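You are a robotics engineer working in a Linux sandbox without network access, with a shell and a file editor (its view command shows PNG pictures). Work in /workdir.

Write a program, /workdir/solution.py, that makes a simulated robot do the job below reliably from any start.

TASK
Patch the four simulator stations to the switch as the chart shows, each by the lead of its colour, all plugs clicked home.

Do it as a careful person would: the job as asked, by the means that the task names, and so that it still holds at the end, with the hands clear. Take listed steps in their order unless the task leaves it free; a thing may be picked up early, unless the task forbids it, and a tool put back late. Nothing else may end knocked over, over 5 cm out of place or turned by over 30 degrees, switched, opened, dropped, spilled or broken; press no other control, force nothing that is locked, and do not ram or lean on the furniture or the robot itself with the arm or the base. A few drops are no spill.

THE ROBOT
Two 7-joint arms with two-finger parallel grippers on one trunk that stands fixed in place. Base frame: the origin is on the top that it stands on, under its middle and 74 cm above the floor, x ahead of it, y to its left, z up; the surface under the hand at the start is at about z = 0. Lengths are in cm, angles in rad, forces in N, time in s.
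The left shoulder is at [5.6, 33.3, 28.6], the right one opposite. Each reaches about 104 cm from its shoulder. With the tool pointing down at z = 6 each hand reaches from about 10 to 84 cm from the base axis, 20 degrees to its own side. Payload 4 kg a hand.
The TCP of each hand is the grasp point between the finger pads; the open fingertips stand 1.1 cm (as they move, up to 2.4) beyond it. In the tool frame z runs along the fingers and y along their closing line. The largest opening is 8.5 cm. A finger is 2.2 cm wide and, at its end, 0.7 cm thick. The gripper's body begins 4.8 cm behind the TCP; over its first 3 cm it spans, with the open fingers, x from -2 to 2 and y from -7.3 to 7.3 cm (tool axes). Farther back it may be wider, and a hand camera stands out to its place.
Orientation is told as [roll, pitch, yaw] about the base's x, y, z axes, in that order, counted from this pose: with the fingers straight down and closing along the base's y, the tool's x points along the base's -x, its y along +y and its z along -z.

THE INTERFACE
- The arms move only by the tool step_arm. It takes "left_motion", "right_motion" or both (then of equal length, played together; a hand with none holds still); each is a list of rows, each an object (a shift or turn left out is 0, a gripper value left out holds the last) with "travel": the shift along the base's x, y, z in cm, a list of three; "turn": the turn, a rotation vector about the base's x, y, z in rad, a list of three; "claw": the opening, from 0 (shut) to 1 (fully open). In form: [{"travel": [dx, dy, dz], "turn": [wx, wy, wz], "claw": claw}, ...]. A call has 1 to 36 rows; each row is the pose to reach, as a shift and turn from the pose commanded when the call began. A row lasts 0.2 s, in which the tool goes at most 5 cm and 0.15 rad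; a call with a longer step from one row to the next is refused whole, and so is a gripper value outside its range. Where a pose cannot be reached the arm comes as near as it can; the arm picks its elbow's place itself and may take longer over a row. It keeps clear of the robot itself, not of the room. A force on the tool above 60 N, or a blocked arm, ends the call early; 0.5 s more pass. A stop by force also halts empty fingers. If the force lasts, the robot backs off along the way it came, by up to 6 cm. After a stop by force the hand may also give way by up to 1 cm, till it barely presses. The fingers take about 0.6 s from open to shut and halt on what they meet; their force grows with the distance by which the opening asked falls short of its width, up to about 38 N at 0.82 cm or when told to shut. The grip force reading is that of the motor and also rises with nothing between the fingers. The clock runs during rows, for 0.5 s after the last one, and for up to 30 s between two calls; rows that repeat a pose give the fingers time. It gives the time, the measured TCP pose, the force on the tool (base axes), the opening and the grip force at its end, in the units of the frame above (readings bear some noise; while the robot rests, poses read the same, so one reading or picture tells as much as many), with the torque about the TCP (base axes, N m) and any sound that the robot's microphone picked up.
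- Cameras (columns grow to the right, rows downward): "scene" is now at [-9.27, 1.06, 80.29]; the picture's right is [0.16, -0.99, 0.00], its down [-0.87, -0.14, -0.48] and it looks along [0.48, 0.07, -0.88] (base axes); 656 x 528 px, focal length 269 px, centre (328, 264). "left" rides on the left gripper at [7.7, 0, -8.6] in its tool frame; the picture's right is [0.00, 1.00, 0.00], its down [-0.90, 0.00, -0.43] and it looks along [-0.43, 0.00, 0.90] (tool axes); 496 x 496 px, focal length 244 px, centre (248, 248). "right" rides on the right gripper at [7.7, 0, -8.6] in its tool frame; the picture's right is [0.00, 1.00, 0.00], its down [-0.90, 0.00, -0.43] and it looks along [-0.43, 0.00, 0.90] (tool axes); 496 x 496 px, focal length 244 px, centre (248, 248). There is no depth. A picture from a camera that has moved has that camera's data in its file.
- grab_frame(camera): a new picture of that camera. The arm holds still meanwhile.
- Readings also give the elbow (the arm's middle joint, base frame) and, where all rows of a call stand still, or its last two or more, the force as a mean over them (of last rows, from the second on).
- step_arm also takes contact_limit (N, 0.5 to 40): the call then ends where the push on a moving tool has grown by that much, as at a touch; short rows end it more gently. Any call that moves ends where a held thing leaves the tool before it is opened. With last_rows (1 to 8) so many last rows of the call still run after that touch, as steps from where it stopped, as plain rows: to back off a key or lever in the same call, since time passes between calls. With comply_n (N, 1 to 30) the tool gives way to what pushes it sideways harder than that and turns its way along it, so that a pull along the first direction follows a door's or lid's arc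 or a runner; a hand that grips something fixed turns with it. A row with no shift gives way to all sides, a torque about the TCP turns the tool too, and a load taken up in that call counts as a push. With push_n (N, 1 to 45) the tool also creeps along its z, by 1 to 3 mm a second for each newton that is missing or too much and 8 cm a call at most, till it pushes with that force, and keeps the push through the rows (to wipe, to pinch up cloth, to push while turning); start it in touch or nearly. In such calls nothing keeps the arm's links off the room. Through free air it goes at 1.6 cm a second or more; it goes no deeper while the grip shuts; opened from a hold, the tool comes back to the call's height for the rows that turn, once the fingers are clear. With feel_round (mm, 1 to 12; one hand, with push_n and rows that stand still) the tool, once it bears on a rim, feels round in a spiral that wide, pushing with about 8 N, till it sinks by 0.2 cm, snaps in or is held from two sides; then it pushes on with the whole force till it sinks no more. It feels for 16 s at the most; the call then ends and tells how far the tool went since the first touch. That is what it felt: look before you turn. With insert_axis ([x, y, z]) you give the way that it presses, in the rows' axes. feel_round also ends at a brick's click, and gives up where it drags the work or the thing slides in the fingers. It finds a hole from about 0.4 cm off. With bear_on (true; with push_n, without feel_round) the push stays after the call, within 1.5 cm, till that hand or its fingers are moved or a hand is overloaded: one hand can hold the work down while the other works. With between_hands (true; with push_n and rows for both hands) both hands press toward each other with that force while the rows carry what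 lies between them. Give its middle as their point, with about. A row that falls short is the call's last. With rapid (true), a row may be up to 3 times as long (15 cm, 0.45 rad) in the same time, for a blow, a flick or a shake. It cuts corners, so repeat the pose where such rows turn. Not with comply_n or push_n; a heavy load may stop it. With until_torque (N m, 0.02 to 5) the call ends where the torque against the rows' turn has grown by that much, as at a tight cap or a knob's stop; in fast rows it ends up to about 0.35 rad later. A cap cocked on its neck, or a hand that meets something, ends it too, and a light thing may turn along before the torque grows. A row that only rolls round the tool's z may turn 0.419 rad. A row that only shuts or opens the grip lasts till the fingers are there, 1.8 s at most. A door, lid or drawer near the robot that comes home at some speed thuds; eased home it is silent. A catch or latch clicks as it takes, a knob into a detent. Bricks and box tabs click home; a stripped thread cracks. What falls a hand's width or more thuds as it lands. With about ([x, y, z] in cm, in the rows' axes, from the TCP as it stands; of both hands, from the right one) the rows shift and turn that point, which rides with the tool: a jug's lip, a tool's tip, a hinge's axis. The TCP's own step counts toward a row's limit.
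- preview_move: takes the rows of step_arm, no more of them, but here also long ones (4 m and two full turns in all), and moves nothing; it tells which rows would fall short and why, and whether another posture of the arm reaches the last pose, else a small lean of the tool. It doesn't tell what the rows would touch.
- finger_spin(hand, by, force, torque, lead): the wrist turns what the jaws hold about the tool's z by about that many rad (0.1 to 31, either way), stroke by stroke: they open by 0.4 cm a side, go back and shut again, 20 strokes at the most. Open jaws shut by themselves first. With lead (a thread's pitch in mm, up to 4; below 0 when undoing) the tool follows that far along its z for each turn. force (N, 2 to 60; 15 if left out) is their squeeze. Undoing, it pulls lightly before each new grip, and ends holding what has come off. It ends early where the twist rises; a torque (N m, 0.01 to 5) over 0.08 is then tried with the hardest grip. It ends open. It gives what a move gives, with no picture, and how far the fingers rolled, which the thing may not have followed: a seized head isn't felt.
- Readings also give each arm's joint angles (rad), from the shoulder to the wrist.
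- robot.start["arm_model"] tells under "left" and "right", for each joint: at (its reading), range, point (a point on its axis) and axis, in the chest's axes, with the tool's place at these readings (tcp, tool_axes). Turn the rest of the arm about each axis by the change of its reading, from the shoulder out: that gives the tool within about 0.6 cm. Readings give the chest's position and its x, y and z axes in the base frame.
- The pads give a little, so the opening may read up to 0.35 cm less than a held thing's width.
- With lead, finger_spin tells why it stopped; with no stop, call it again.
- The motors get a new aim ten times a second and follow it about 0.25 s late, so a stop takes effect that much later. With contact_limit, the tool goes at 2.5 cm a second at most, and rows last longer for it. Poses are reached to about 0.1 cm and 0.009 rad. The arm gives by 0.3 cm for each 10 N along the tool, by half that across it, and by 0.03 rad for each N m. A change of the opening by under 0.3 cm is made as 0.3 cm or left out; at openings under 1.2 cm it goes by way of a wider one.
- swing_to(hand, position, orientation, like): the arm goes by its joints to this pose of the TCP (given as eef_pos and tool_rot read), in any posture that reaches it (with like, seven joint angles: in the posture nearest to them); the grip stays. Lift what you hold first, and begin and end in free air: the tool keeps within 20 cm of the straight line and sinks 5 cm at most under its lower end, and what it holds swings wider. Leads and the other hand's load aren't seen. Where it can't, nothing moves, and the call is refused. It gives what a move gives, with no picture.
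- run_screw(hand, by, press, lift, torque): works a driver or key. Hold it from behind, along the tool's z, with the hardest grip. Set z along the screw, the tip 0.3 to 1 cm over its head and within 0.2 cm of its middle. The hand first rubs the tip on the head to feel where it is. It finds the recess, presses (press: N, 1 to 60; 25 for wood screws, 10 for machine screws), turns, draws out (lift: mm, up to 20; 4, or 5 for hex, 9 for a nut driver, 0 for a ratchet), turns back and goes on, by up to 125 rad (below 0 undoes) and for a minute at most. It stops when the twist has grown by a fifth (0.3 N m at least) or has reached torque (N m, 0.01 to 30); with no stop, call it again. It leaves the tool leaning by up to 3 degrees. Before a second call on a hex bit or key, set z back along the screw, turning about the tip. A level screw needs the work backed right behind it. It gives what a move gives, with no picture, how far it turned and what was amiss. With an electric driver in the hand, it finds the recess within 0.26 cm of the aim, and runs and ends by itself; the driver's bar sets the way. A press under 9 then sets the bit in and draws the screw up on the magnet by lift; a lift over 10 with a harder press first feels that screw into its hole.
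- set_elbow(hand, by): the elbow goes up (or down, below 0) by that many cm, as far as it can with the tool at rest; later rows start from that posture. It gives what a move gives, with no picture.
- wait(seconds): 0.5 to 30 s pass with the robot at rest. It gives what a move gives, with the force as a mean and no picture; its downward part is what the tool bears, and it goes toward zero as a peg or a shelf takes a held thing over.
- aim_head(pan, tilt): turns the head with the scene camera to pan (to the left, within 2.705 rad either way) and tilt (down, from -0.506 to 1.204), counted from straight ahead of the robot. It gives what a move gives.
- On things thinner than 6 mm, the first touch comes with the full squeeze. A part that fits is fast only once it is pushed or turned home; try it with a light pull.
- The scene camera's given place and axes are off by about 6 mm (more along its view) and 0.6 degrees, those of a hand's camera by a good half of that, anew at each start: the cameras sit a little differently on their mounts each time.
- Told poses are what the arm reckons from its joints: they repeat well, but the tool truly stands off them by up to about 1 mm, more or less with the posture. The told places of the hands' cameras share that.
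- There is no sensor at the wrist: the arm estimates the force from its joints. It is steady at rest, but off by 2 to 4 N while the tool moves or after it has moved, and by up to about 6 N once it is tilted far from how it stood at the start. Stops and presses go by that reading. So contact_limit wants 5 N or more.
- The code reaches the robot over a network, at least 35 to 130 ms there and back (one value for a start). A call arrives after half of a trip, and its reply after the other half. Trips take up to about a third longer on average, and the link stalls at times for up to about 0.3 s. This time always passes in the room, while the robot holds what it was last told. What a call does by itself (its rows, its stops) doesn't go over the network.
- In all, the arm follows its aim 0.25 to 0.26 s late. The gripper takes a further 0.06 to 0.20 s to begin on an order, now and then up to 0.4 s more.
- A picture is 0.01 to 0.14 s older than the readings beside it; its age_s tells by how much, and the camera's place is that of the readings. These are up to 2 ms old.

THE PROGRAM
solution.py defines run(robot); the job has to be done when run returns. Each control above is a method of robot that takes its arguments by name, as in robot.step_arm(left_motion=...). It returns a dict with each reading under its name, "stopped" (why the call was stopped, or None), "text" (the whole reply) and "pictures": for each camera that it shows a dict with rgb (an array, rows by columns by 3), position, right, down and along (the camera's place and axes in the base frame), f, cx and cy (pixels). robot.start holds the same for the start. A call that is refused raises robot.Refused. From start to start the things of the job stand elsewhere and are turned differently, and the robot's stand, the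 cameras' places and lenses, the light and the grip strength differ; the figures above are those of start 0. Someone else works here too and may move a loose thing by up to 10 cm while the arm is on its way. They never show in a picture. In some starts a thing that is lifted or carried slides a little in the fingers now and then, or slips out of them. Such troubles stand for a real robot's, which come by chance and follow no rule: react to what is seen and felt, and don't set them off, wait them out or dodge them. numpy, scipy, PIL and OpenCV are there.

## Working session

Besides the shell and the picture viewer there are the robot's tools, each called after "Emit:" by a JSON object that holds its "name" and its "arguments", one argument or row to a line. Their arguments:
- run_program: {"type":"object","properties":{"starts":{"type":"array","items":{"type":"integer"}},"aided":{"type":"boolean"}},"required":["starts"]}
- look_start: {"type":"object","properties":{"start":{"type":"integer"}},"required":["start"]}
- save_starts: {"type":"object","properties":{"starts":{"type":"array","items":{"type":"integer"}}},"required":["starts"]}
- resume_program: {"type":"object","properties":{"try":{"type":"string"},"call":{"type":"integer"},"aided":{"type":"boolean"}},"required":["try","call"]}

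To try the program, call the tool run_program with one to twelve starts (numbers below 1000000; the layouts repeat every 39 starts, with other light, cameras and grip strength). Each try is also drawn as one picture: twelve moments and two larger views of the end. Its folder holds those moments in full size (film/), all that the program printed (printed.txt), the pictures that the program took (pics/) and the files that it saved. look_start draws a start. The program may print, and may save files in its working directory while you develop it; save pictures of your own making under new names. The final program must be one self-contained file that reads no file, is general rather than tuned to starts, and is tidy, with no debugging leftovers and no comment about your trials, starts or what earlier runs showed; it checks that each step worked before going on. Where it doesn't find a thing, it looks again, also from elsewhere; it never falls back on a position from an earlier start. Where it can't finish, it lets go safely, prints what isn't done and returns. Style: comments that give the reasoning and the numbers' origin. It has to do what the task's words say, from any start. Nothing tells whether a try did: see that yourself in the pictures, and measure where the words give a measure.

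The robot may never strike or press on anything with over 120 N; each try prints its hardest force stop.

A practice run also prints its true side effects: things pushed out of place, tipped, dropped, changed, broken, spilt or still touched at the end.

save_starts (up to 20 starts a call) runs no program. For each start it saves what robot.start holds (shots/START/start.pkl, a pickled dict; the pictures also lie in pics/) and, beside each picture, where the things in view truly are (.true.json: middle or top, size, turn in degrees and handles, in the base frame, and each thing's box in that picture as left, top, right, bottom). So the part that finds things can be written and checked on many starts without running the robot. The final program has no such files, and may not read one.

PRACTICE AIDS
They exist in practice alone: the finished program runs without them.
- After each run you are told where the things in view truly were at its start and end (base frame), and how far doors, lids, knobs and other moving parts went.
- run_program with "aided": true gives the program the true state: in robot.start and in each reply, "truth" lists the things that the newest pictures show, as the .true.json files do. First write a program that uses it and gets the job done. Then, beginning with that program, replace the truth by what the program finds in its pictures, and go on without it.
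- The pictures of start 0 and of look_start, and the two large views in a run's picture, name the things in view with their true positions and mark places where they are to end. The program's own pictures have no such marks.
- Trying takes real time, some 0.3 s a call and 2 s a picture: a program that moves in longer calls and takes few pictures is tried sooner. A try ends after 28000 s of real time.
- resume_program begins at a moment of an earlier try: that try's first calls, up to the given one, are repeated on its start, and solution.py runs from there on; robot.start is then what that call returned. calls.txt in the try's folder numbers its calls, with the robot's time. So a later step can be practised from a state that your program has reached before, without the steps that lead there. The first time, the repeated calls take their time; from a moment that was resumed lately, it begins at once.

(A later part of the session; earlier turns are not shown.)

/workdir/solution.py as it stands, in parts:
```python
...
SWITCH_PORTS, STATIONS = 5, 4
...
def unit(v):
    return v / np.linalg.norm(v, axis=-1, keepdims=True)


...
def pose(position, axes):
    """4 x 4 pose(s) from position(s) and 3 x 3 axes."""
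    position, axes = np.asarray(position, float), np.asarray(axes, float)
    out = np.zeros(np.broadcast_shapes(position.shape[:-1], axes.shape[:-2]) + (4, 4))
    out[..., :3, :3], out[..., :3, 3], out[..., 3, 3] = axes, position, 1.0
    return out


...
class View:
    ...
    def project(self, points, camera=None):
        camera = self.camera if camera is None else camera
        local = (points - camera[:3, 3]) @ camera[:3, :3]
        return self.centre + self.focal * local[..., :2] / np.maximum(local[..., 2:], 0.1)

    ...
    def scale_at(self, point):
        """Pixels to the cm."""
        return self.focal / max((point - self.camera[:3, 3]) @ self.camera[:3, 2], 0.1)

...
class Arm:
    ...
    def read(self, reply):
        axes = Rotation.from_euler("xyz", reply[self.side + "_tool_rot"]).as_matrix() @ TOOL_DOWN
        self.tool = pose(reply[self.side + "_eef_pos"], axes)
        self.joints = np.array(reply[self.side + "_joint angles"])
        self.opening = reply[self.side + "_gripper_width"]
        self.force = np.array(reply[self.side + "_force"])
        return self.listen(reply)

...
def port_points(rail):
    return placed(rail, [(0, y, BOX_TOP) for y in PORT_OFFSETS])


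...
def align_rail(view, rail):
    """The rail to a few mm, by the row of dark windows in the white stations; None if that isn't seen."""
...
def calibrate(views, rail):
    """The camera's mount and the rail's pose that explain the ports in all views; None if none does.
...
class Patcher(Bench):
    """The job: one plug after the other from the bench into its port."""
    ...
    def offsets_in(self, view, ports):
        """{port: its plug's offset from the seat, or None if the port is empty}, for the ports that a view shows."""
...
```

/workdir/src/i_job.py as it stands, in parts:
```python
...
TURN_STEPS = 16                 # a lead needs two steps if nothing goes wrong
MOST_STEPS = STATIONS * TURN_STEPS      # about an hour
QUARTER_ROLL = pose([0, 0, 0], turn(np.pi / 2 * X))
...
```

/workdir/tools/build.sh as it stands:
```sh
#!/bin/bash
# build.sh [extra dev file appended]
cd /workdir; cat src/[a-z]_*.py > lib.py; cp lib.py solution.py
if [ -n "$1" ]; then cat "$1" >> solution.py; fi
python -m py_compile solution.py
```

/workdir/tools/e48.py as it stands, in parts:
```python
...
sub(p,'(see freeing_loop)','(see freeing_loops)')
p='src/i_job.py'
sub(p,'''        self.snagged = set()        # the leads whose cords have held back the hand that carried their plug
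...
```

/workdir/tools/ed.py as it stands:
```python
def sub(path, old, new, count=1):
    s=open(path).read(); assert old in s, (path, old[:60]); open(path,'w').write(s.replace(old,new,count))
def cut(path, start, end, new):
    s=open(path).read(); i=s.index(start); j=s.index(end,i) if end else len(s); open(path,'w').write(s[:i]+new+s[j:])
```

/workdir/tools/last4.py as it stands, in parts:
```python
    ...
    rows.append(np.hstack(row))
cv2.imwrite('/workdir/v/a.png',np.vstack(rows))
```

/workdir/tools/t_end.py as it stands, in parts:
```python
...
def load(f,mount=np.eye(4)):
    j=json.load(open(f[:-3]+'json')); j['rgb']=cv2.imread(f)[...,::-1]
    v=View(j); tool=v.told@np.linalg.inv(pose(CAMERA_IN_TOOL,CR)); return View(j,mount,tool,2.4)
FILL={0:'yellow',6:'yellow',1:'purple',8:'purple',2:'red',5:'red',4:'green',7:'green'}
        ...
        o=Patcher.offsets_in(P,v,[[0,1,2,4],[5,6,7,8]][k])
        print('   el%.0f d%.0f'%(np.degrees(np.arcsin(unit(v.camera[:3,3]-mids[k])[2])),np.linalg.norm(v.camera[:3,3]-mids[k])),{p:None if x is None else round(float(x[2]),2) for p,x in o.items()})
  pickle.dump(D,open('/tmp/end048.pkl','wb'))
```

Emit:
{"name": "run_program", "arguments": {
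  "starts": [234,238,248,257,258,262,268,270,253,259,246,263]
}}

```text
start 234: the program ran to its end; ended at 3939 s after 1656 calls; force stops 0; side effects: none; picture: runs/049_start234/film.png
truly, at the start (base frame, cm): red patch lead middle [33.3, 26.4, 0.3]; red network plug middle [29.9, 13.2, 0.7], turned 175.0 degrees; red network plug middle [34.1, 12.8, 0.7], turned 175.0 degrees; yellow patch lead middle [32.8, -15.8, 0.4]; yellow network plug middle [30.2, -2.3, 0.7], turned 4.0 degrees; yellow network plug middle [34.4, -2.3, 0.7], turned 1.0 degrees; green patch lead middle [21.4, 25.9, 0.3]; green network plug middle [21.4, 12.2, 0.7], turned -171.0 degrees; green network plug middle [25.6, 12.9, 0.7], turned -171.0 degrees; purple patch lead middle [31.2, -10.3, 0.4]; purple network plug middle [26.6, 2.7, 0.7], turned 9.0 degrees; purple network plug middle [30.6, 3.3, 0.7], turned 9.0 degrees; patch chart middle [60.4, 8.5, 13.3], turned -92.0 degrees
truly, at the end (base frame, cm): red patch lead middle [39.6, 16.3, 7.0]; red network plug middle [41.7, 3.8, 6.8], turned 90.0 degrees; red network plug middle [41.7, 17.8, 6.8], turned 90.0 degrees; yellow patch lead middle [39.2, 11.8, 7.5]; yellow network plug middle [41.7, -1.8, 6.8], turned 89.0 degrees; yellow network plug middle [41.7, 24.6, 6.8], turned -90.0 degrees; green patch lead middle [38.7, 5.5, 6.0]; green network plug middle [41.7, -7.3, 6.8], turned 90.0 degrees; green network plug middle [41.7, 11.0, 6.8], turned 91.0 degrees; purple patch lead middle [40.2, 5.4, 9.0]; purple network plug middle [41.7, -13.0, 6.8], turned 90.0 degrees; purple network plug middle [41.7, 21.2, 6.8], turned -90.0 degrees; lens brush middle [29.9, -57.0, 4.8], turned -90.0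 degrees; small spray bottle middle [36.6, -57.0, 5.0], turned -90.0 degrees; air duster can middle [23.3, -57.0, 5.0], turned -90.0 degrees; teal caddy middle [33.4, -72.5, 1.4], turned -90.0 degrees
the fingers missed the yellow boot
the fingers missed the yellow boot
the fingers met something over the yellow plug
the fingers missed the yellow boot
the left arm fell short of its way
the fingers missed the yellow boot
the left arm fell short of its way
the fingers missed the yellow cord
the fingers met something over the yellow plug
the fingers missed the yellow cord
the left arm was stopped in row 9 (left hand): the force on the tool changed by as much as was asked; the commanded pose now lies on the row's line, as far along as the tool got
the purple plug has come out of its port
the fingers missed the yellow boot
the yellow plug is not where it was
the yellow plug is not where it was
the yellow plug is not where it was
the left arm was stopped in row 3 (left hand): the force on the tool changed by as much as was asked; the commanded pose now lies on the row's line, as far along as the tool got
the left arm was stopped in row 13 (left hand): the force on the tool changed by as much as was asked; the commanded pose now lies on the row's line, as far along as the tool got
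the purple plug has come out of its port
the purple plug has come out of its port
as it is held, the purple plug can't reach a port
the purple plug is not where it was
the purple plug is not where it was
as it is held, the yellow plug can't reach a port
the yellow plug has missed its port
as it is held, the yellow plug can't reach a port
as it is held, the yellow plug can't reach a port
the left arm fell short of its way
as it is held, the yellow plug can't reach a port

start 238: the program ran to its end; ended at 1111 s after 506 calls; force stops 0; side effects: none; picture: runs/049_start238/film.png
truly, at the start (base frame, cm): red patch lead middle [25.3, 26.1, 0.3]; red network plug middle [24.6, 12.5, 0.7], turned -174.0 degrees; red network plug middle [28.8, 12.9, 0.7], turned -174.0 degrees; yellow patch lead middle [22.3, -17.5, 0.3]; yellow network plug middle [24.6, -4.1, 0.7], turned -19.0 degrees; yellow network plug middle [28.6, -5.4, 0.7], turned -19.0 degrees; green patch lead middle [16.1, 29.9, 0.3]; green network plug middle [14.5, 16.3, 0.7], turned -178.0 degrees; green network plug middle [18.7, 16.5, 0.7], turned -178.0 degrees; purple patch lead middle [26.3, -6.9, 0.4]; purple network plug middle [26.3, 6.6, 0.7], turned -8.0 degrees; purple network plug middle [30.4, 6.1, 0.7], turned -8.0 degrees; patch chart middle [55.7, 3.8, 13.3], turned -93.0 degrees
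truly, at the end (base frame, cm): red patch lead middle [35.5, 16.5, 8.1]; red network plug middle [36.7, 3.8, 6.8], turned 90.0 degrees; red network plug middle [36.7, 17.8, 6.8], turned 90.0 degrees; yellow patch lead middle [36.2, 11.4, 16.0]; yellow network plug middle [36.7, 24.6, 6.7], turned 90.0 degrees; yellow network plug middle [36.7, -1.8, 6.8], turned 89.0 degrees; green patch lead middle [34.7, 6.1, 7.2]; green network plug middle [36.7, -7.4, 6.8], turned 91.0 degrees; green network plug middle [36.7, 11.0, 6.8], turned 90.0 degrees; purple patch lead middle [35.5, 2.5, 9.0]; purple network plug middle [36.7, 21.2, 6.8], turned 90.0 degrees; purple network plug middle [36.7, -13.0, 6.8], turned 89.0 degrees; small spray bottle middle [31.6, -57.0, 5.0], turned -90.0 degrees; lens brush middle [24.9, -57.0, 4.8], turned -90.0 degrees; swab tube middle [38.3, -57.0, 4.0], turned -90.0 degrees; teal caddy middle [28.3, -72.5, 1.4], turned -90.0 degrees
the fingers closed to 1.48 cm, not squarely on the purple boot
as it is held, the purple plug can't reach a port

start 248: the program ran to its end; ended at 1465 s after 649 calls; force stops 0; side effects: none; picture: runs/049_start248/film.png
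truly, at the start (base frame, cm): red patch lead middle [33.1, 35.3, 0.3]; red network plug middle [29.5, 22.1, 0.7], turned 174.0 degrees; red network plug middle [33.7, 21.6, 0.7], turned 174.0 degrees; yellow patch lead middle [34.8, -6.4, 0.4]; yellow network plug middle [30.7, 6.6, 0.7], turned 9.0 degrees; yellow network plug middle [34.9, 7.2, 0.7], turned 9.0 degrees; green patch lead middle [17.3, 32.8, 0.3]; green network plug middle [21.3, 19.7, 0.7], turned -154.0 degrees; green network plug middle [25.1, 21.5, 0.7], turned -154.0 degrees; purple patch lead middle [27.5, -8.1, 0.3]; purple network plug middle [22.3, 4.6, 0.7], turned 14.0 degrees; purple network plug middle [26.4, 5.6, 0.7], turned 14.0 degrees; patch chart middle [59.7, 5.6, 13.3], turned -90.0 degrees
truly, at the end (base frame, cm): red patch lead middle [48.0, 19.7, 11.7]; red network plug middle [41.7, 22.8, 6.8], turned 90.0 degrees; red network plug middle [41.7, 8.8, 6.7], turned 92.0 degrees; yellow patch lead middle [41.4, 15.2, 9.4]; yellow network plug middle [41.7, 29.6, 6.8], turned -90.0 degrees; green patch lead middle [38.9, 9.9, 6.7]; green network plug middle [41.7, -2.4, 6.8], turned 90.0 degrees; green network plug middle [41.7, 16.0, 6.8], turned 90.0 degrees; purple patch lead middle [42.4, 9.1, 15.7]; purple network plug middle [41.7, -8.0, 6.7], turned 90.0 degrees; purple network plug middle [41.7, 26.2, 6.8], turned 90.0 degrees; teal caddy middle [33.3, -67.5, 1.4], turned -90.0 degrees; lens brush middle [29.9, -52.0, 4.8], turned -90.0 degrees; air duster can middle [23.3, -52.0, 5.0], turned -90.0 degrees; small spray bottle middle [36.6, -52.0, 5.0], turned -90.0 degrees; swab tube middle [43.3, -52.0, 4.0], turned -90.0 degrees
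the fingers closed to 1.47 cm, not squarely on the red boot
as it is held, the red plug can't reach a port
as it is held, the red plug can't reach a port
as it is held, the red plug can't reach a port
the fingers met something over the yellow plug
as it is held, the yellow plug can't reach a port
the left arm was stopped in row 5 (left hand): the force on the tool changed by as much as was asked; the commanded pose now lies on the row's line, as far along as the tool got
as it is held, the yellow plug can't reach a port

start 257: the program ran to its end; ended at 1420 s after 647 calls; force stops 0; side effects: none; picture: runs/049_start257/film.png
truly, at the start (base frame, cm): red patch lead middle [33.2, 35.1, 0.3]; red network plug middle [31.3, 21.5, 0.7], turned -179.0 degrees; red network plug middle [35.5, 21.6, 0.7], turned -179.0 degrees; yellow patch lead middle [35.1, -12.4, 0.3]; yellow network plug middle [30.0, 0.1, 0.7], turned 18.0 degrees; yellow network plug middle [34.0, 1.4, 0.7], turned 18.0 degrees; green patch lead middle [17.0, 30.5, 0.3]; green network plug middle [19.4, 17.1, 0.7], turned -161.0 degrees; green network plug middle [23.4, 18.4, 0.7], turned -161.0 degrees; purple patch lead middle [23.9, 2.5, 0.3]; purple network plug middle [28.8, 15.3, 0.7], turned -30.0 degrees; purple network plug middle [32.5, 13.2, 0.7], turned -30.0 degrees; patch chart middle [60.7, 12.2, 13.3], turned -93.0 degrees; orange cloth middle [34.7, -35.3, 1.9], its own corners [[27.6, -29.1, 2.8], [32.4, -35.0, 0.1], [30.6, -41.3, 0.1], [41.6, -28.2, 0.1]], 27% lying open
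truly, at the end (base frame, cm): red patch lead middle [49.6, 17.3, 14.2]; red network plug middle [41.7, 22.8, 6.8], turned 89.0 degrees; red network plug middle [41.7, 8.8, 6.8], turned 90.0 degrees; yellow patch lead middle [39.6, 14.1, 8.0]; yellow network plug middle [41.7, 29.6, 6.8], turned 90.0 degrees; yellow network plug middle [41.7, 3.2, 6.8], turned 89.0 degrees; green patch lead middle [40.5, 8.4, 10.8]; green network plug middle [41.7, -2.4, 6.8], turned 90.0 degrees; green network plug middle [41.7, 16.0, 6.8], turned 91.0 degrees; purple patch lead middle [40.3, 9.0, 10.6]; purple network plug middle [41.7, 26.2, 6.8], turned 91.0 degrees; purple network plug middle [41.7, -7.9, 6.8], turned 90.0 degrees; teal caddy middle [33.3, -67.5, 1.4], turned -90.0 degrees; lens brush middle [29.9, -52.0, 4.8], turned -90.0 degrees; air duster can middle [23.3, -52.0, 5.0], turned -90.0 degrees; small spray bottle middle [36.6, -52.0, 5.0], turned -90.0 degrees
as it is held, the red plug can't reach a port
as it is held, the yellow plug can't reach a port
as it is held, the purple plug can't reach a port
as it is held, the purple plug can't reach a port
the fingers closed to 1.47 cm, not squarely on the purple boot
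as it is held, the purple plug can't reach a port

start 258: the program ran to its end; ended at 2040 s after 965 calls; force stops 1, the hardest at 60 N; side effects: none; picture: runs/049_start258/film.png
truly, at the start (base frame, cm): red patch lead middle [34.3, 30.9, 0.3]; red network plug middle [29.7, 18.0, 0.7], turned 169.0 degrees; red network plug middle [33.8, 17.2, 0.7], turned 169.0 degrees; yellow patch lead middle [34.6, -14.8, 0.3]; yellow network plug middle [29.9, -2.0, 0.7], turned 12.0 degrees; yellow network plug middle [34.0, -1.1, 0.7], turned 12.0 degrees; green patch lead middle [25.3, 34.0, 0.3]; green network plug middle [22.0, 20.7, 0.7], turned 175.0 degrees; green network plug middle [26.2, 20.3, 0.7], turned 175.0 degrees; purple patch lead middle [22.0, -3.3, 0.3]; purple network plug middle [25.5, 9.9, 0.7], turned -23.0 degrees; purple network plug middle [29.3, 8.3, 0.7], turned -23.0 degrees; patch chart middle [61.4, 6.5, 13.3], turned -90.0 degrees; orange cloth middle [34.7, -40.3, 1.9], its own corners [[27.6, -34.1, 2.8], [32.5, -40.0, 0.1], [30.6, -46.3, 0.1], [41.6, -33.2, 0.1]], 27% lying open
truly, at the end (base frame, cm): red patch lead middle [40.5, 14.4, 9.3]; red network plug middle [41.7, 3.8, 6.8], turned 89.0 degrees; red network plug middle [41.7, 17.9, 6.8], turned 89.0 degrees; yellow patch lead middle [38.8, 9.7, 7.2]; yellow network plug middle [41.7, 24.6, 6.8], turned 90.0 degrees; yellow network plug middle [41.7, -1.8, 6.8], turned -90.0 degrees; green patch lead middle [39.9, 5.5, 7.1]; green network plug middle [41.7, -7.3, 6.8], turned 90.0 degrees; green network plug middle [41.7, 11.0, 6.8], turned 91.0 degrees; purple patch lead middle [40.8, 5.7, 9.1]; purple network plug middle [41.7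, -12.9, 6.8], turned 91.0 degrees; lens brush middle [29.9, -57.0, 4.8], turned -90.0 degrees; air duster can middle [23.3, -57.0, 5.0], turned -90.0 degrees; small spray bottle middle [36.6, -57.0, 5.0], turned -90.0 degrees; teal caddy middle [33.4, -72.5, 1.4], turned -90.0 degrees; swab tube middle [43.3, -57.0, 4.0], turned -90.0 degrees
the fingers closed to 1.47 cm, not squarely on the yellow boot
as it is held, the yellow plug can't reach a port
the left arm fell short of its way
the right arm was stopped in row 13 (right hand): the force on the tool changed by as much as was asked; the commanded pose now lies on the row's line, as far along as the tool got
the right arm was stopped in row 3 (right hand): the held thing left the tool; the commanded pose is now the measured one
the yellow plug has come out of its port
the fingers missed the yellow cord
as it is held, the yellow plug can't reach a port
the yellow plug has slipped
the fingers closed to 1.47 cm, not squarely on the yellow boot
the fingers closed to 1.54 cm, not squarely on the yellow boot
the left arm was stopped in row 1 (left hand): the force on the tool passed its limit at 60 N (the readings are from after the stop); the commanded pose is now the measured one
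as it is held, the yellow plug can't reach a port
the fingers closed to 1.89 cm, not squarely on the yellow boot
the fingers missed the yellow boot

start 262: the program ran to its end; ended at 1979 s after 833 calls; force stops 0; side effects: none; picture: runs/049_start262/film.png
truly, at the start (base frame, cm): red patch lead middle [23.7, 26.6, 0.4]; red network plug middle [19.5, 13.8, 0.7], turned 168.0 degrees; red network plug middle [23.6, 13.0, 0.7], turned 168.0 degrees; yellow patch lead middle [20.3, -9.3, 0.3]; yellow network plug middle [19.1, 4.3, 0.7], turned -3.0 degrees; yellow network plug middle [23.3, 4.1, 0.7], turned -3.0 degrees; green patch lead middle [19.6, 27.7, 0.3]; green network plug middle [11.0, 17.1, 0.7], turned 150.0 degrees; green network plug middle [14.6, 15.0, 0.7], turned 150.0 degrees; purple patch lead middle [11.9, -14.5, 0.3]; purple network plug middle [10.6, -0.8, 0.7], turned -3.0 degrees; purple network plug middle [14.8, -1.1, 0.7], turned -3.0 degrees; patch chart middle [51.9, 10.8, 13.3], turned -92.0 degrees
truly, at the end (base frame, cm): red patch lead middle [40.0, 18.4, 11.0]; red network plug middle [31.7, 22.8, 6.8], turned 90.0 degrees; red network plug middle [31.7, 8.8, 6.8], turned 90.0 degrees; yellow patch lead middle [32.6, 18.4, 9.3]; yellow network plug middle [31.7, 29.6, 6.8], turned 91.0 degrees; yellow network plug middle [31.7, 3.3, 6.8], turned 90.0 degrees; green patch lead middle [29.8, 11.3, 6.9]; green network plug middle [31.7, -2.3, 6.8], turned 90.0 degrees; green network plug middle [31.7, 16.0, 6.8], turned 90.0 degrees; purple patch lead middle [30.5, 8.7, 10.5]; purple network plug middle [31.7, -8.0, 6.8], turned 90.0 degrees; purple network plug middle [31.7, 26.2,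 6.8], turned -90.0 degrees; teal caddy middle [23.3, -67.5, 1.4], turned -90.0 degrees; swab tube middle [33.3, -52.0, 4.0], turned -90.0 degrees; small spray bottle middle [26.6, -52.0, 5.0], turned -90.0 degrees; lens brush middle [19.9, -52.0, 4.8], turned -90.0 degrees
the fingers closed to 1.48 cm, not squarely on the red boot
the fingers closed to 1.48 cm, not squarely on the red boot
as it is held, the red plug can't reach a port
as it is held, the yellow plug can't reach a port
the yellow plug has slipped
the fingers closed to 1.92 cm, not squarely on the green boot
as it is held, the green plug can't reach a port
the right arm fell short of its way
the left arm fell short of its way
the purple plug is not where it was
no free way for the right arm

start 268: the program ran to its end; ended at 1229 s after 556 calls; force stops 0; side effects: none; picture: runs/049_start268/film.png
truly, at the start (base frame, cm): red patch lead middle [35.5, 28.0, 0.3]; red network plug middle [29.1, 16.3, 0.7], turned 152.0 degrees; red network plug middle [32.8, 14.4, 0.7], turned 152.0 degrees; yellow patch lead middle [30.3, -12.1, 0.4]; yellow network plug middle [30.9, 1.2, 0.7], turned -11.0 degrees; yellow network plug middle [35.0, 1.0, 0.7], turned -10.0 degrees; green patch lead middle [21.1, 21.9, 0.3]; green network plug middle [19.9, 8.3, 0.7], turned -176.0 degrees; green network plug middle [24.1, 8.6, 0.7], turned -176.0 degrees; purple patch lead middle [24.6, -18.5, 0.4]; purple network plug middle [22.3, -4.6, 0.7], turned 2.0 degrees; purple network plug middle [26.2, -5.3, 0.7], turned 0.0 degrees; patch chart middle [61.5, 6.0, 13.3], turned -90.0 degrees; orange cloth middle [34.7, -40.3, 1.9], its own corners [[27.6, -34.1, 2.8], [32.4, -40.0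, 0.1], [30.6, -46.3, 0.1], [41.6, -33.2, 0.1]], 27% lying open
truly, at the end (base frame, cm): red patch lead middle [40.1, 16.1, 7.6]; red network plug middle [41.7, 3.8, 6.8], turned 89.0 degrees; red network plug middle [41.7, 17.8, 6.8], turned 90.0 degrees; yellow patch lead middle [39.8, 9.5, 7.4]; yellow network plug middle [41.7, 24.6, 6.8], turned 89.0 degrees; yellow network plug middle [41.7, -1.8, 6.8], turned 90.0 degrees; green patch lead middle [39.2, 5.4, 6.9]; green network plug middle [41.7, 11.0, 6.8], turned 90.0 degrees; green network plug middle [41.7, -7.4, 6.8], turned -90.0 degrees; purple patch lead middle [40.7, 3.0, 9.2]; purple network plug middle [41.7, 21.2, 6.8], turned 89.0 degrees; purple network plug middle [41.7, -13.0, 6.8], turned 90.0 degrees; lens brush middle [29.9, -57.0, 4.8], turned -90.0 degrees; air duster can middle [23.3, -57.0, 5.0], turned -90.0 degrees; small spray bottle middle [36.6, -57.0, 5.0], turned -90.0 degrees; teal caddy middle [33.3, -72.5, 1.4], turned -90.0 degrees
the right arm was stopped in row 19 (right hand): the held thing left the tool; the commanded pose is now the measured one
the purple plug did not click home
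as it is held, the purple plug can't reach a port

start 270: the program ran to its end; ended at 1151 s after 497 calls; force stops 0; side effects: none; picture: runs/049_start270/film.png
truly, at the start (base frame, cm): red patch lead middle [31.3, 35.9, 0.4]; red network plug middle [29.9, 22.2, 0.7], turned -176.0 degrees; red network plug middle [34.1, 22.6, 0.7], turned -175.0 degrees; yellow patch lead middle [29.4, -13.9, 0.5]; yellow network plug middle [30.8, -0.3, 0.7], turned -18.0 degrees; yellow network plug middle [34.9, -1.3, 0.7], turned -10.0 degrees; green patch lead middle [26.4, 38.7, 0.3]; green network plug middle [22.2, 25.2, 0.7], turned 169.0 degrees; green network plug middle [25.4, 25.7, 0.7], turned 167.0 degrees; purple patch lead middle [29.9, -6.4, 0.3]; purple network plug middle [20.5, 3.6, 0.7], turned 35.0 degrees; purple network plug middle [23.9, 6.0, 0.7], turned 33.0 degrees; patch chart middle [61.7, 11.4, 13.3], turned -90.0 degrees
truly, at the end (base frame, cm): red patch lead middle [50.1, 17.5, 13.0]; red network plug middle [41.7, 22.8, 6.8], turned 90.0 degrees; red network plug middle [41.7, 8.8, 6.8], turned 90.0 degrees; yellow patch lead middle [44.4, 16.2, 14.5]; yellow network plug middle [41.7, 29.6, 6.8], turned 90.0 degrees; yellow network plug middle [41.7, 3.2, 6.8], turned 90.0 degrees; green patch lead middle [41.6, 14.0, 9.7]; green network plug middle [41.7, -2.4, 6.8], turned 90.0 degrees; green network plug middle [41.7, 16.0, 6.8], turned 91.0 degrees; purple patch lead middle [41.8, 7.9, 11.2]; purple network plug middle [41.7, 26.2, 6.8], turned 89.0 degrees; purple network plug middle [41.7, -8.0, 6.8], turned 90.0 degrees; teal caddy middle [33.4, -67.5, 1.4], turned -90.0 degrees; lens brush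 middle [29.9, -52.0, 4.8], turned -90.0 degrees; air duster can middle [23.3, -52.0, 5.0], turned -90.0 degrees; small spray bottle middle [36.6, -52.0, 5.0], turned -90.0 degrees
as it is held, the red plug can't reach a port
as it is held, the yellow plug can't reach a port
as it is held, the purple plug can't reach a port

start 253: the program ran to its end; ended at 2390 s after 1046 calls; force stops 1, the hardest at 60 N; side effects: none; picture: runs/049_start253/film.png
truly, at the start (base frame, cm): red patch lead middle [35.1, 29.4, 0.3]; red network plug middle [30.0, 16.8, 0.7], turned 167.0 degrees; red network plug middle [34.1, 15.7, 0.7], turned 167.0 degrees; yellow patch lead middle [28.8, -15.1, 0.4]; yellow network plug middle [30.2, -0.5, 0.7], turned -8.0 degrees; yellow network plug middle [33.9, -3.7, 0.7], turned -6.0 degrees; green patch lead middle [29.5, 24.8, 0.4]; green network plug middle [20.6, 15.1, 0.7], turned 150.0 degrees; green network plug middle [23.5, 12.0, 0.7], turned 146.0 degrees; purple patch lead middle [29.1, -16.1, 0.5]; purple network plug middle [21.2, -4.4, 0.7], turned 25.0 degrees; purple network plug middle [25.3, -3.4, 0.7], turned 30.0 degrees; patch chart middle [60.1, 10.7, 13.3], turned -87.0 degrees
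truly, at the end (base frame, cm): red patch lead middle [40.2, 14.8, 7.5]; red network plug middle [41.7, 3.8, 6.8], turned 90.0 degrees; red network plug middle [41.7, 17.8, 6.8], turned 90.0 degrees; yellow patch lead middle [43.1, 10.7, 13.7]; yellow network plug middle [41.7, -1.8, 6.7], turned 89.0 degrees; yellow network plug middle [41.7, 24.6, 6.8], turned 90.0 degrees; green patch lead middle [39.1, 6.1, 7.2]; green network plug middle [41.7, -7.4, 6.8], turned 90.0 degrees; green network plug middle [41.7, 11.0, 6.8], turned 90.0 degrees; purple patch lead middle [37.6, 3.3, 7.0]; purple network plug middle [41.7, 21.2, 6.8], turned 90.0 degrees; purple network plug middle [41.7, -12.9, 7.0], turned 89.0 degrees; lens brush middle [29.9, -57.0, 4.8], turned -90.0 degrees; air duster can middle [23.3, -57.0, 5.0], turned -90.0 degrees; small spray bottle middle [36.6, -57.0, 5.0], turned -90.0 degrees; teal caddy middle [33.3, -72.5, 1.4], turned -90.0 degrees
as it is held, the red plug can't reach a port
the fingers met something over the red plug
the fingers met something over the red plug
the fingers met something over the red plug
the fingers met something over the red plug
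as it is held, the purple plug can't reach a port
as it is held, the yellow plug can't reach a port
the left arm was stopped in row 8 (left hand): the force on the tool changed by as much as was asked; the commanded pose now lies on the row's line, as far along as the tool got
the fingers missed the yellow boot
the fingers missed the yellow boot
the left arm was stopped in row 3 (left hand): the held thing left the tool; the commanded pose is now the measured one
as it is held, the yellow plug can't reach a port
the left arm was stopped in row 12 (left hand): the force on the tool changed by as much as was asked; the commanded pose now lies on the row's line, as far along as the tool got
the left arm was stopped in row 3 (left hand): the held thing left the tool; the commanded pose is now the measured one
as it is held, the yellow plug can't reach a port

start 259: the program ran to its end; ended at 1156 s after 499 calls; force stops 0; side effects: none; picture: runs/049_start259/film.png
truly, at the start (base frame, cm): red patch lead middle [33.7, 22.9, 0.3]; red network plug middle [29.3, 10.0, 0.7], turned 170.0 degrees; red network plug middle [33.4, 9.2, 0.7], turned 170.0 degrees; yellow patch lead middle [32.3, -10.6, 0.3]; yellow network plug middle [30.3, 2.9, 0.7], turned 0.0 degrees; yellow network plug middle [34.5, 2.8, 0.7], turned -1.0 degrees; green patch lead middle [22.8, 29.8, 0.3]; green network plug middle [24.6, 16.3, 0.7], turned -164.0 degrees; green network plug middle [28.6, 17.5, 0.7], turned -164.0 degrees; purple patch lead middle [24.3, -4.3, 0.3]; purple network plug middle [17.0, 7.3, 0.7], turned 24.0 degrees; purple network plug middle [20.9, 9.0, 0.7], turned 24.0 degrees; patch chart middle [59.8, 8.9, 13.3], turned -90.0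 degrees; orange cloth middle [34.7, -40.3, 1.9], its own corners [[27.6, -34.1, 2.8], [32.4, -40.0, 0.1], [30.6, -46.3, 0.1], [41.6, -33.2, 0.1]], 27% lying open
truly, at the end (base frame, cm): red patch lead middle [41.1, 18.7, 6.6]; red network plug middle [41.7, 4.0, 6.8], turned 90.0 degrees; red network plug middle [41.7, 17.8, 6.8], turned 90.0 degrees; yellow patch lead middle [39.3, 9.7, 8.2]; yellow network plug middle [41.7, 24.6, 6.8], turned -90.0 degrees; yellow network plug middle [41.7, -1.8, 6.9], turned 90.0 degrees; green patch lead middle [39.8, 6.6, 8.8]; green network plug middle [41.7, -7.4, 6.8], turned 90.0 degrees; green network plug middle [41.7, 11.0, 6.8], turned 91.0 degrees; purple patch lead middle [45.3, 3.7, 12.2]; purple network plug middle [41.7, -13.0, 6.8], turned 90.0 degrees; purple network plug middle [41.7, 21.2, 6.8], turned 90.0 degrees; lens brush middle [29.9, -57.0, 4.8], turned -90.0 degrees; air duster can middle [23.3, -57.0, 5.0], turned -90.0 degrees; small spray bottle middle [36.6, -57.0, 5.0], turned -90.0 degrees; teal caddy middle [33.3, -72.5, 1.4], turned -90.0 degrees
as it is held, the yellow plug can't reach a port
the left arm was stopped in row 5 (left hand): the force on the tool changed by as much as was asked; the commanded pose now lies on the row's line, as far along as the tool got
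as it is held, the yellow plug can't reach a port

start 246: the program ran to its end; ended at 1506 s after 709 calls; force stops 0; side effects: none; picture: runs/049_start246/film.png
truly, at the start (base frame, cm): red patch lead middle [33.4, 21.8, 0.3]; red network plug middle [31.3, 8.4, 0.7], turned 176.0 degrees; red network plug middle [35.3, 8.1, 0.7], turned 180.0 degrees; yellow patch lead middle [35.2, -12.7, 0.3]; yellow network plug middle [30.0, -0.2, 0.7], turned 17.0 degrees; yellow network plug middle [34.0, 1.0, 0.7], turned 17.0 degrees; green patch lead middle [30.5, 26.6, 0.4]; green network plug middle [22.0, 15.8, 0.7], turned 151.0 degrees; green network plug middle [25.7, 13.8, 0.7], turned 152.0 degrees; purple patch lead middle [29.8, -18.7, 0.3]; purple network plug middle [21.4, -7.8, 0.7], turned 29.0 degrees; purple network plug middle [25.1, -5.8, 0.7], turned 29.0 degrees; patch chart middle [61.8, 6.0, 13.3], turned -89.0 degrees; orange cloth middle [34.7, -40.3, 1.9], its own corners [[27.6, -34.1, 2.8], [32.4, -40.0, 0.1], [30.6, -46.3, 0.1], [41.6, -33.2, 0.1]], 27% lying open
truly, at the end (base frame, cm): red patch lead middle [49.1, 11.1, 12.1]; red network plug middle [41.7, 3.8, 6.8], turned 90.0 degrees; red network plug middle [41.7, 17.8, 6.8], turned 90.0 degrees; yellow patch lead middle [44.5, 11.1, 11.2]; yellow network plug middle [41.7, -1.8, 6.9], turned -90.0 degrees; yellow network plug middle [41.7, 24.6, 6.8], turned 90.0 degrees; green patch lead middle [37.2, 6.0, 4.8]; green network plug middle [41.7, 11.0, 6.8], turned 90.0 degrees; green network plug middle [41.7, -7.4, 6.8], turned -90.0 degrees; purple patch lead middle [40.9, 3.9, 9.0]; purple network plug middle [41.7, -13.0, 6.8], turned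 90.0 degrees; purple network plug middle [41.7, 21.2, 6.7], turned 90.0 degrees; lens brush middle [29.9, -57.0, 4.8], turned -90.0 degrees; air duster can middle [23.3, -57.0, 5.0], turned -90.0 degrees; small spray bottle middle [36.6, -57.0, 5.0], turned -90.0 degrees; teal caddy middle [33.3, -72.5, 1.4], turned -90.0 degrees
the red plug is not where it was
the fingers closed to 1.47 cm, not squarely on the red boot
the red plug is not where it was
the red plug is not where it was
the red plug is not where it was
the red plug is not where it was
the right arm fell short of its way
the red plug has missed its port
the fingers met something over the yellow plug
the yellow plug has missed its port

start 263: the program ran to its end; ended at 1815 s after 759 calls; force stops 0; side effects: none; picture: runs/049_start263/film.png
truly, at the start (base frame, cm): red patch lead middle [28.0, 29.2, 0.3]; red network plug middle [30.9, 15.8, 0.7], turned -159.0 degrees; red network plug middle [34.8, 17.3, 0.7], turned -159.0 degrees; yellow patch lead middle [35.5, -13.5, 0.3]; yellow network plug middle [30.3, -0.9, 0.7], turned 14.0 degrees; yellow network plug middle [34.4, 0.1, 0.7], turned 14.0 degrees; green patch lead middle [17.9, 26.8, 0.3]; green network plug middle [18.5, 13.1, 0.7], turned -169.0 degrees; green network plug middle [22.6, 14.0, 0.7], turned -169.0 degrees; purple patch lead middle [17.7, -10.2, 0.3]; purple network plug middle [17.6, 3.5, 0.7], turned -8.0 degrees; purple network plug middle [21.7, 2.9, 0.7], turned -8.0 degrees; patch chart middle [62.1, 8.2, 13.3], turned -91.0 degrees; orange cloth middle [34.7, -35.3, 1.9], its own corners [[27.6, -29.1, 2.8], [32.4, -35.0, 0.1], [30.6, -41.3, 0.1], [41.6, -28.2, 0.1]], 27%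 lying open
truly, at the end (base frame, cm): red patch lead middle [48.4, 16.9, 10.1]; red network plug middle [41.7, 22.8, 6.8], turned 90.0 degrees; red network plug middle [41.7, 8.8, 6.8], turned 90.0 degrees; yellow patch lead middle [46.0, 16.9, 12.5]; yellow network plug middle [41.7, 29.6, 6.8], turned -90.0 degrees; yellow network plug middle [41.7, 3.2, 6.8], turned 90.0 degrees; green patch lead middle [39.9, 10.9, 7.1]; green network plug middle [41.7, -2.4, 6.8], turned 90.0 degrees; green network plug middle [41.7, 16.0, 6.8], turned 90.0 degrees; purple patch lead middle [40.9, 8.9, 10.3]; purple network plug middle [41.7, -8.0, 6.8], turned 90.0 degrees; purple network plug middle [41.7, 26.2, 6.8], turned 90.0 degrees; teal caddy middle [33.3, -67.5, 1.4], turned -90.0 degrees; lens brush middle [29.9, -52.0, 4.8], turned -90.0 degrees; air duster can middle [23.3, -52.0, 5.0], turned -90.0 degrees; small spray bottle middle [36.6, -52.0, 5.0], turned -90.0 degrees
as it is held, the red plug can't reach a port
the left arm was stopped in row 5 (left hand): the held thing left the tool; the commanded pose is now the measured one
the red plug has missed its port
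as it is held, the red plug can't reach a port
as it is held, the red plug can't reach a port
as it is held, the yellow plug can't reach a port
the left arm was stopped in row 23 (left hand): the held thing left the tool; the commanded pose is now the measured one
as it is held, the yellow plug can't reach a port
the right arm fell short of its way
the right arm fell short of its way
the right arm was stopped in row 8 (right hand): the held thing left the tool; the commanded pose is now the measured one
```

```bash
cd /workdir && cp solution.py old/solution_049.py && cmp solution.py runs/049_start248/solution.py && cat > tools/t_end3.py <<'E'
from t_end import *
rows=[]
for s,xy,port in ((248,(41.7,16),6),(258,(41.7,11),1),(253,(41.7,11),8)):
    fs=sorted(glob.glob(f'/workdir/runs/049_start{s}/pics/*.png'),key=lambda f:int(os.path.basename(f).split('_')[0]))
    cal={}
    for side in('left','right'):
        vs=[load(f) for f in fs if side in f and not os.path.basename(f).startswith('000')][:3]
        cal[side]=calibrate(vs,align_rail(vs[0],pose([*xy,0],np.eye(3))))
    row=[]
    for f in fs[-4:]:
        m,r=cal['left' if 'left' in f else 'right']; v=load(f,m)
        p=port_points(r)[port]+Z; px=v.project(p); k=38/v.scale_at(p); up=v.project(p+Z)-px
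        M=cv2.getRotationMatrix2D(tuple(map(float,px)),np.degrees(np.arctan2(up[0],-up[1])),k); M[:,2]+=np.array([200,160])-px
        im=cv2.warpAffine(v.rgb[...,::-1],M,(400,320),flags=cv2.INTER_CUBIC); cv2.putText(im,f'{s} port {port}',(3,14),0,.5,(0,0,255),2); row.append(im)
        class S: pass
        P=S(); P.arm=S(); P.arm.rail=r; P.filled=FILL
        o=Patcher.offsets_in(P,v,[0,1,2,4] if port<5 else [5,6,7,8])
        print(s,os.path.basename(f),'el%.0f d%.0f'%(np.degrees(np.arcsin(unit(v.camera[:3,3]-p)[2])),np.linalg.norm(v.camera[:3,3]-p)),{q:None if x is None else round(float(x[2]),2) for q,x in o.items()})
    rows.append(np.hstack(row))
cv2.imwrite('/workdir/v/a.png',np.vstack(rows))
E
cd tools && python t_end3.py; tail -60 ../runs/049_start253/calls.txt | awk '{printf "%s %s %s; ",$1,$2,$4}'
```

```text
248 698_right.png el19 d26 {5: -0.05, 6: 0.08, 7: 0.03, 8: 0.02}
248 700_right.png el28 d21 {5: 0.06, 6: 0.1, 7: -0.02, 8: 0.0}
248 703_right.png el18 d31 {}
248 705_right.png el21 d24 {5: 0.12}
258 1021_right.png el18 d30 {4: -0.01}
258 1023_right.png el22 d37 {4: -0.0}
258 1026_right.png el17 d24 {0: 0.0, 1: -0.01, 2: 0.11, 4: 0.0}
258 1028_right.png el33 d26 {0: 0.0, 1: 0.06, 2: 0.21, 4: 0.04}
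253 1106_right.png el13 d30 {}
253 1108_right.png el20 d41 {5: 0.06}
253 1111_right.png el17 d31 {5: 0.07, 6: -0.03, 7: 0.01, 8: 0.14}
253 1113_right.png el31 d27 {5: 0.06, 6: 0.0, 7: 0.08, 8: 0.27}
987 2261.9 grab_frame; 988 2267.1 swing_to; 989 2267.2 grab_frame; 990 2269.3 swing_to; 991 2271.0 swing_to; 992 2271.1 grab_frame; 993 2280.0 swing_to; 994 2280.1 grab_frame; 995 2284.8 swing_to; 996 2290.1 step_arm; 997 2292.5 step_arm; 998 2293.5 step_arm; 999 2294.5 step_arm; 1000 2295.5 step_arm; 1001 2296.5 step_arm; 1002 2297.5 step_arm; 1003 2298.5 step_arm; 1004 2299.5 step_arm; 1005 2300.5 step_arm; 1006 2301.7 step_arm; 1007 2304.1 step_arm; 1008 2307.5 step_arm; 1009 2310.4 step_arm; 1010 2313.8 swing_to; 1011 2316.4 swing_to; 1012 2319.0 swing_to; 1013 2321.7 swing_to; 1014 2324.8 swing_to; 1015 2327.5 swing_to; 1016 2330.3 swing_to; 1017 2333.4 swing_to; 1018 2338.8 step_arm; 1019 2341.2 step_arm; 1020 2342.2 step_arm; 1021 2343.0 step_arm; 1022 2344.0 step_arm; 1023 2345.0 step_arm; 1024 2346.0 step_arm; 1025 2347.0 step_arm; 1026 2348.0 step_arm; 1027 2349.0 step_arm; 1028 2350.0 step_arm; 1029 2351.0 step_arm; 1030 2352.0 step_arm; 1031 2354.4 step_arm; 1032 2357.9 step_arm; 1033 2360.1 step_arm; 1034 2363.7 swing_to; 1035 2363.8 grab_frame; 1036 2370.8 swing_to; 1037 2370.8 grab_frame; 1038 2373.1 swing_to; 1039 2374.2 swing_to; 1040 2374.2 grab_frame; 1041 2379.5 swing_to; 1042 2379.6 grab_frame; 1043 2382.4 swing_to; 1044 2384.9 swing_to; 1045 2387.6 swing_to; 1046 2390.3 swing_to; 
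```

View /workdir/v/a.png

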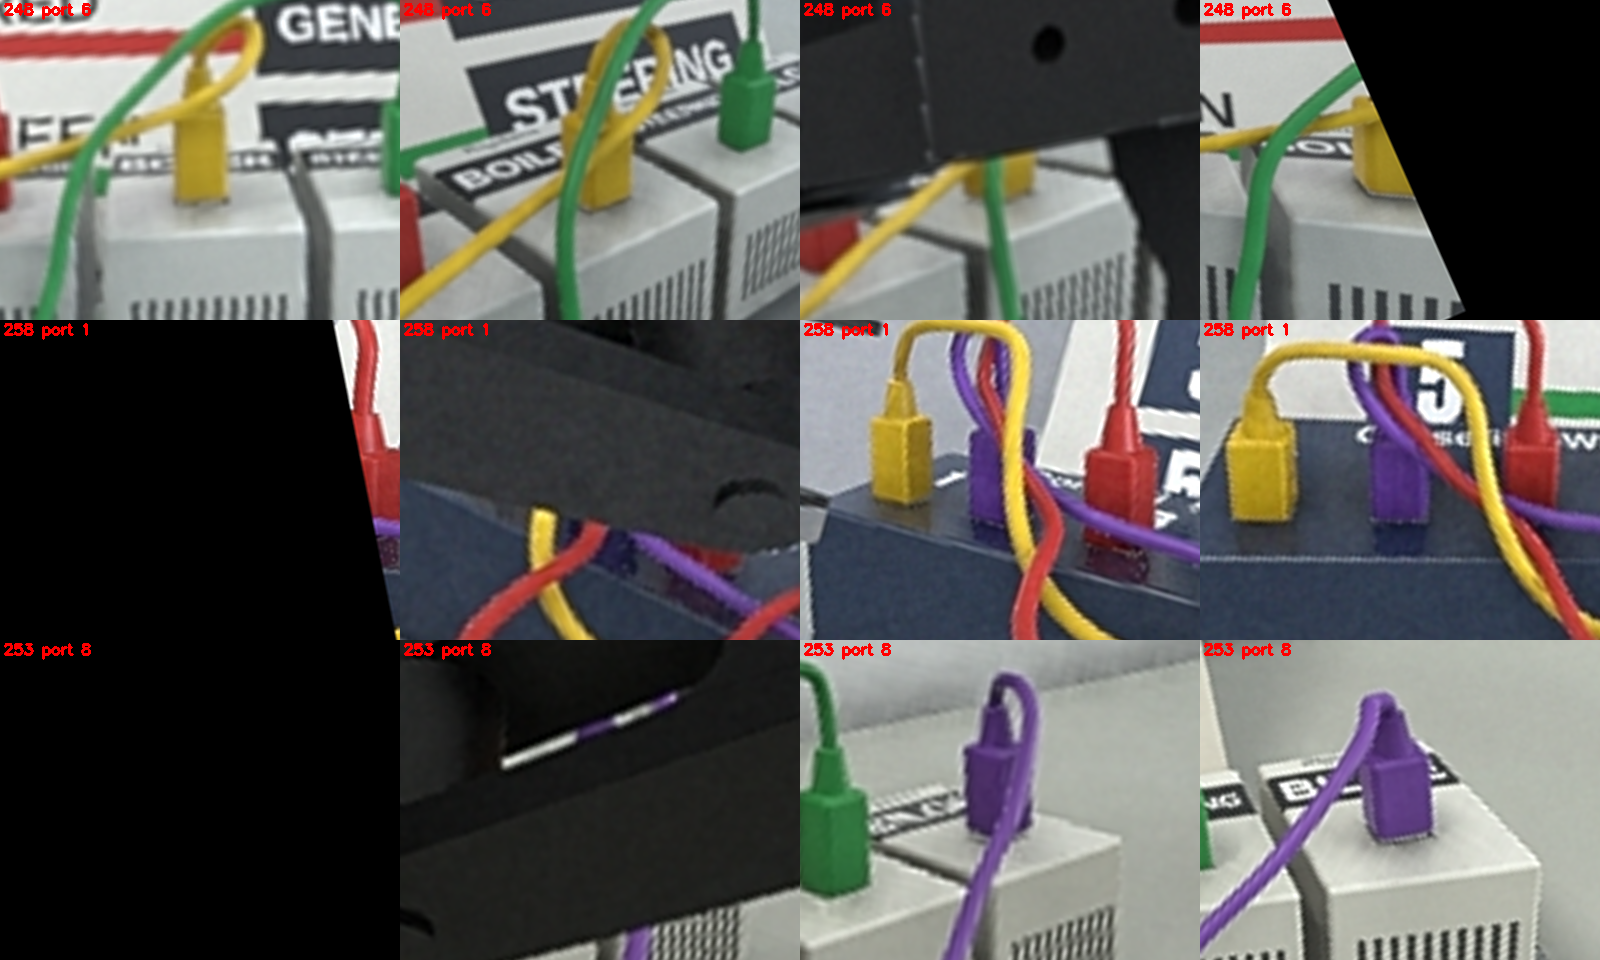

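```bash
cd /workdir && PYTHONPATH=tools python - <<'E'
from ed import *
sub('src/i_job.py',"MOST_STEPS = STATIONS * TURN_STEPS      # about an hour","MOST_STEPS = 6 * TURN_STEPS     # a step takes about a minute; then the job is given up")
E
tools/build.sh && diff solution.py old/solution_049.py; mkdir -p /tmp/chk && cp solution.py /tmp/chk/ && cd /tmp/chk && python -c "import solution; print(solution.MOST_STEPS, callable(solution.run))"; grep -n -E "\bopen\(|pickle|truth|imread|imwrite|np\.load|np\.save|^import|^from" solution.py; cd /workdir; for k in "has slipped|left the tool" "come out of its port" "Not done"; do echo "$k: $(grep -l -E "$k" runs/049_*/printed.txt | wc -l) tries"; done
```

```text
1570c1570
< MOST_STEPS = 6 * TURN_STEPS     # a step takes about a minute; then the job is given up
---
> MOST_STEPS = STATIONS * TURN_STEPS      # about an hour
96 True
9:from collections import Counter, namedtuple
10:from functools import cached_property
11:from itertools import combinations, islice, permutations, product
13:import cv2
14:import numpy as np
15:from scipy import ndimage
16:from scipy.optimize import least_squares
17:from scipy.spatial.transform import Rotation
has slipped|left the tool: 5 tries
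come out of its port: 2 tries
Not done: 0 tries
```

```bash
cd /workdir && python3 -c "import ast;src=open('solution.py').read();t=ast.parse(src);print(len(src.splitlines()),'lines; run defined:',any(isinstance(n,ast.FunctionDef) and n.name=='run' for n in t.body))"; grep -nE "\bopen\(|pickle|np\.load|imread|truth" solution.py; ls -l solution.py
```

```text
2245 lines; run defined: True
-rw-r--r-- 1 agent agent 122024 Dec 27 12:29 solution.py
```

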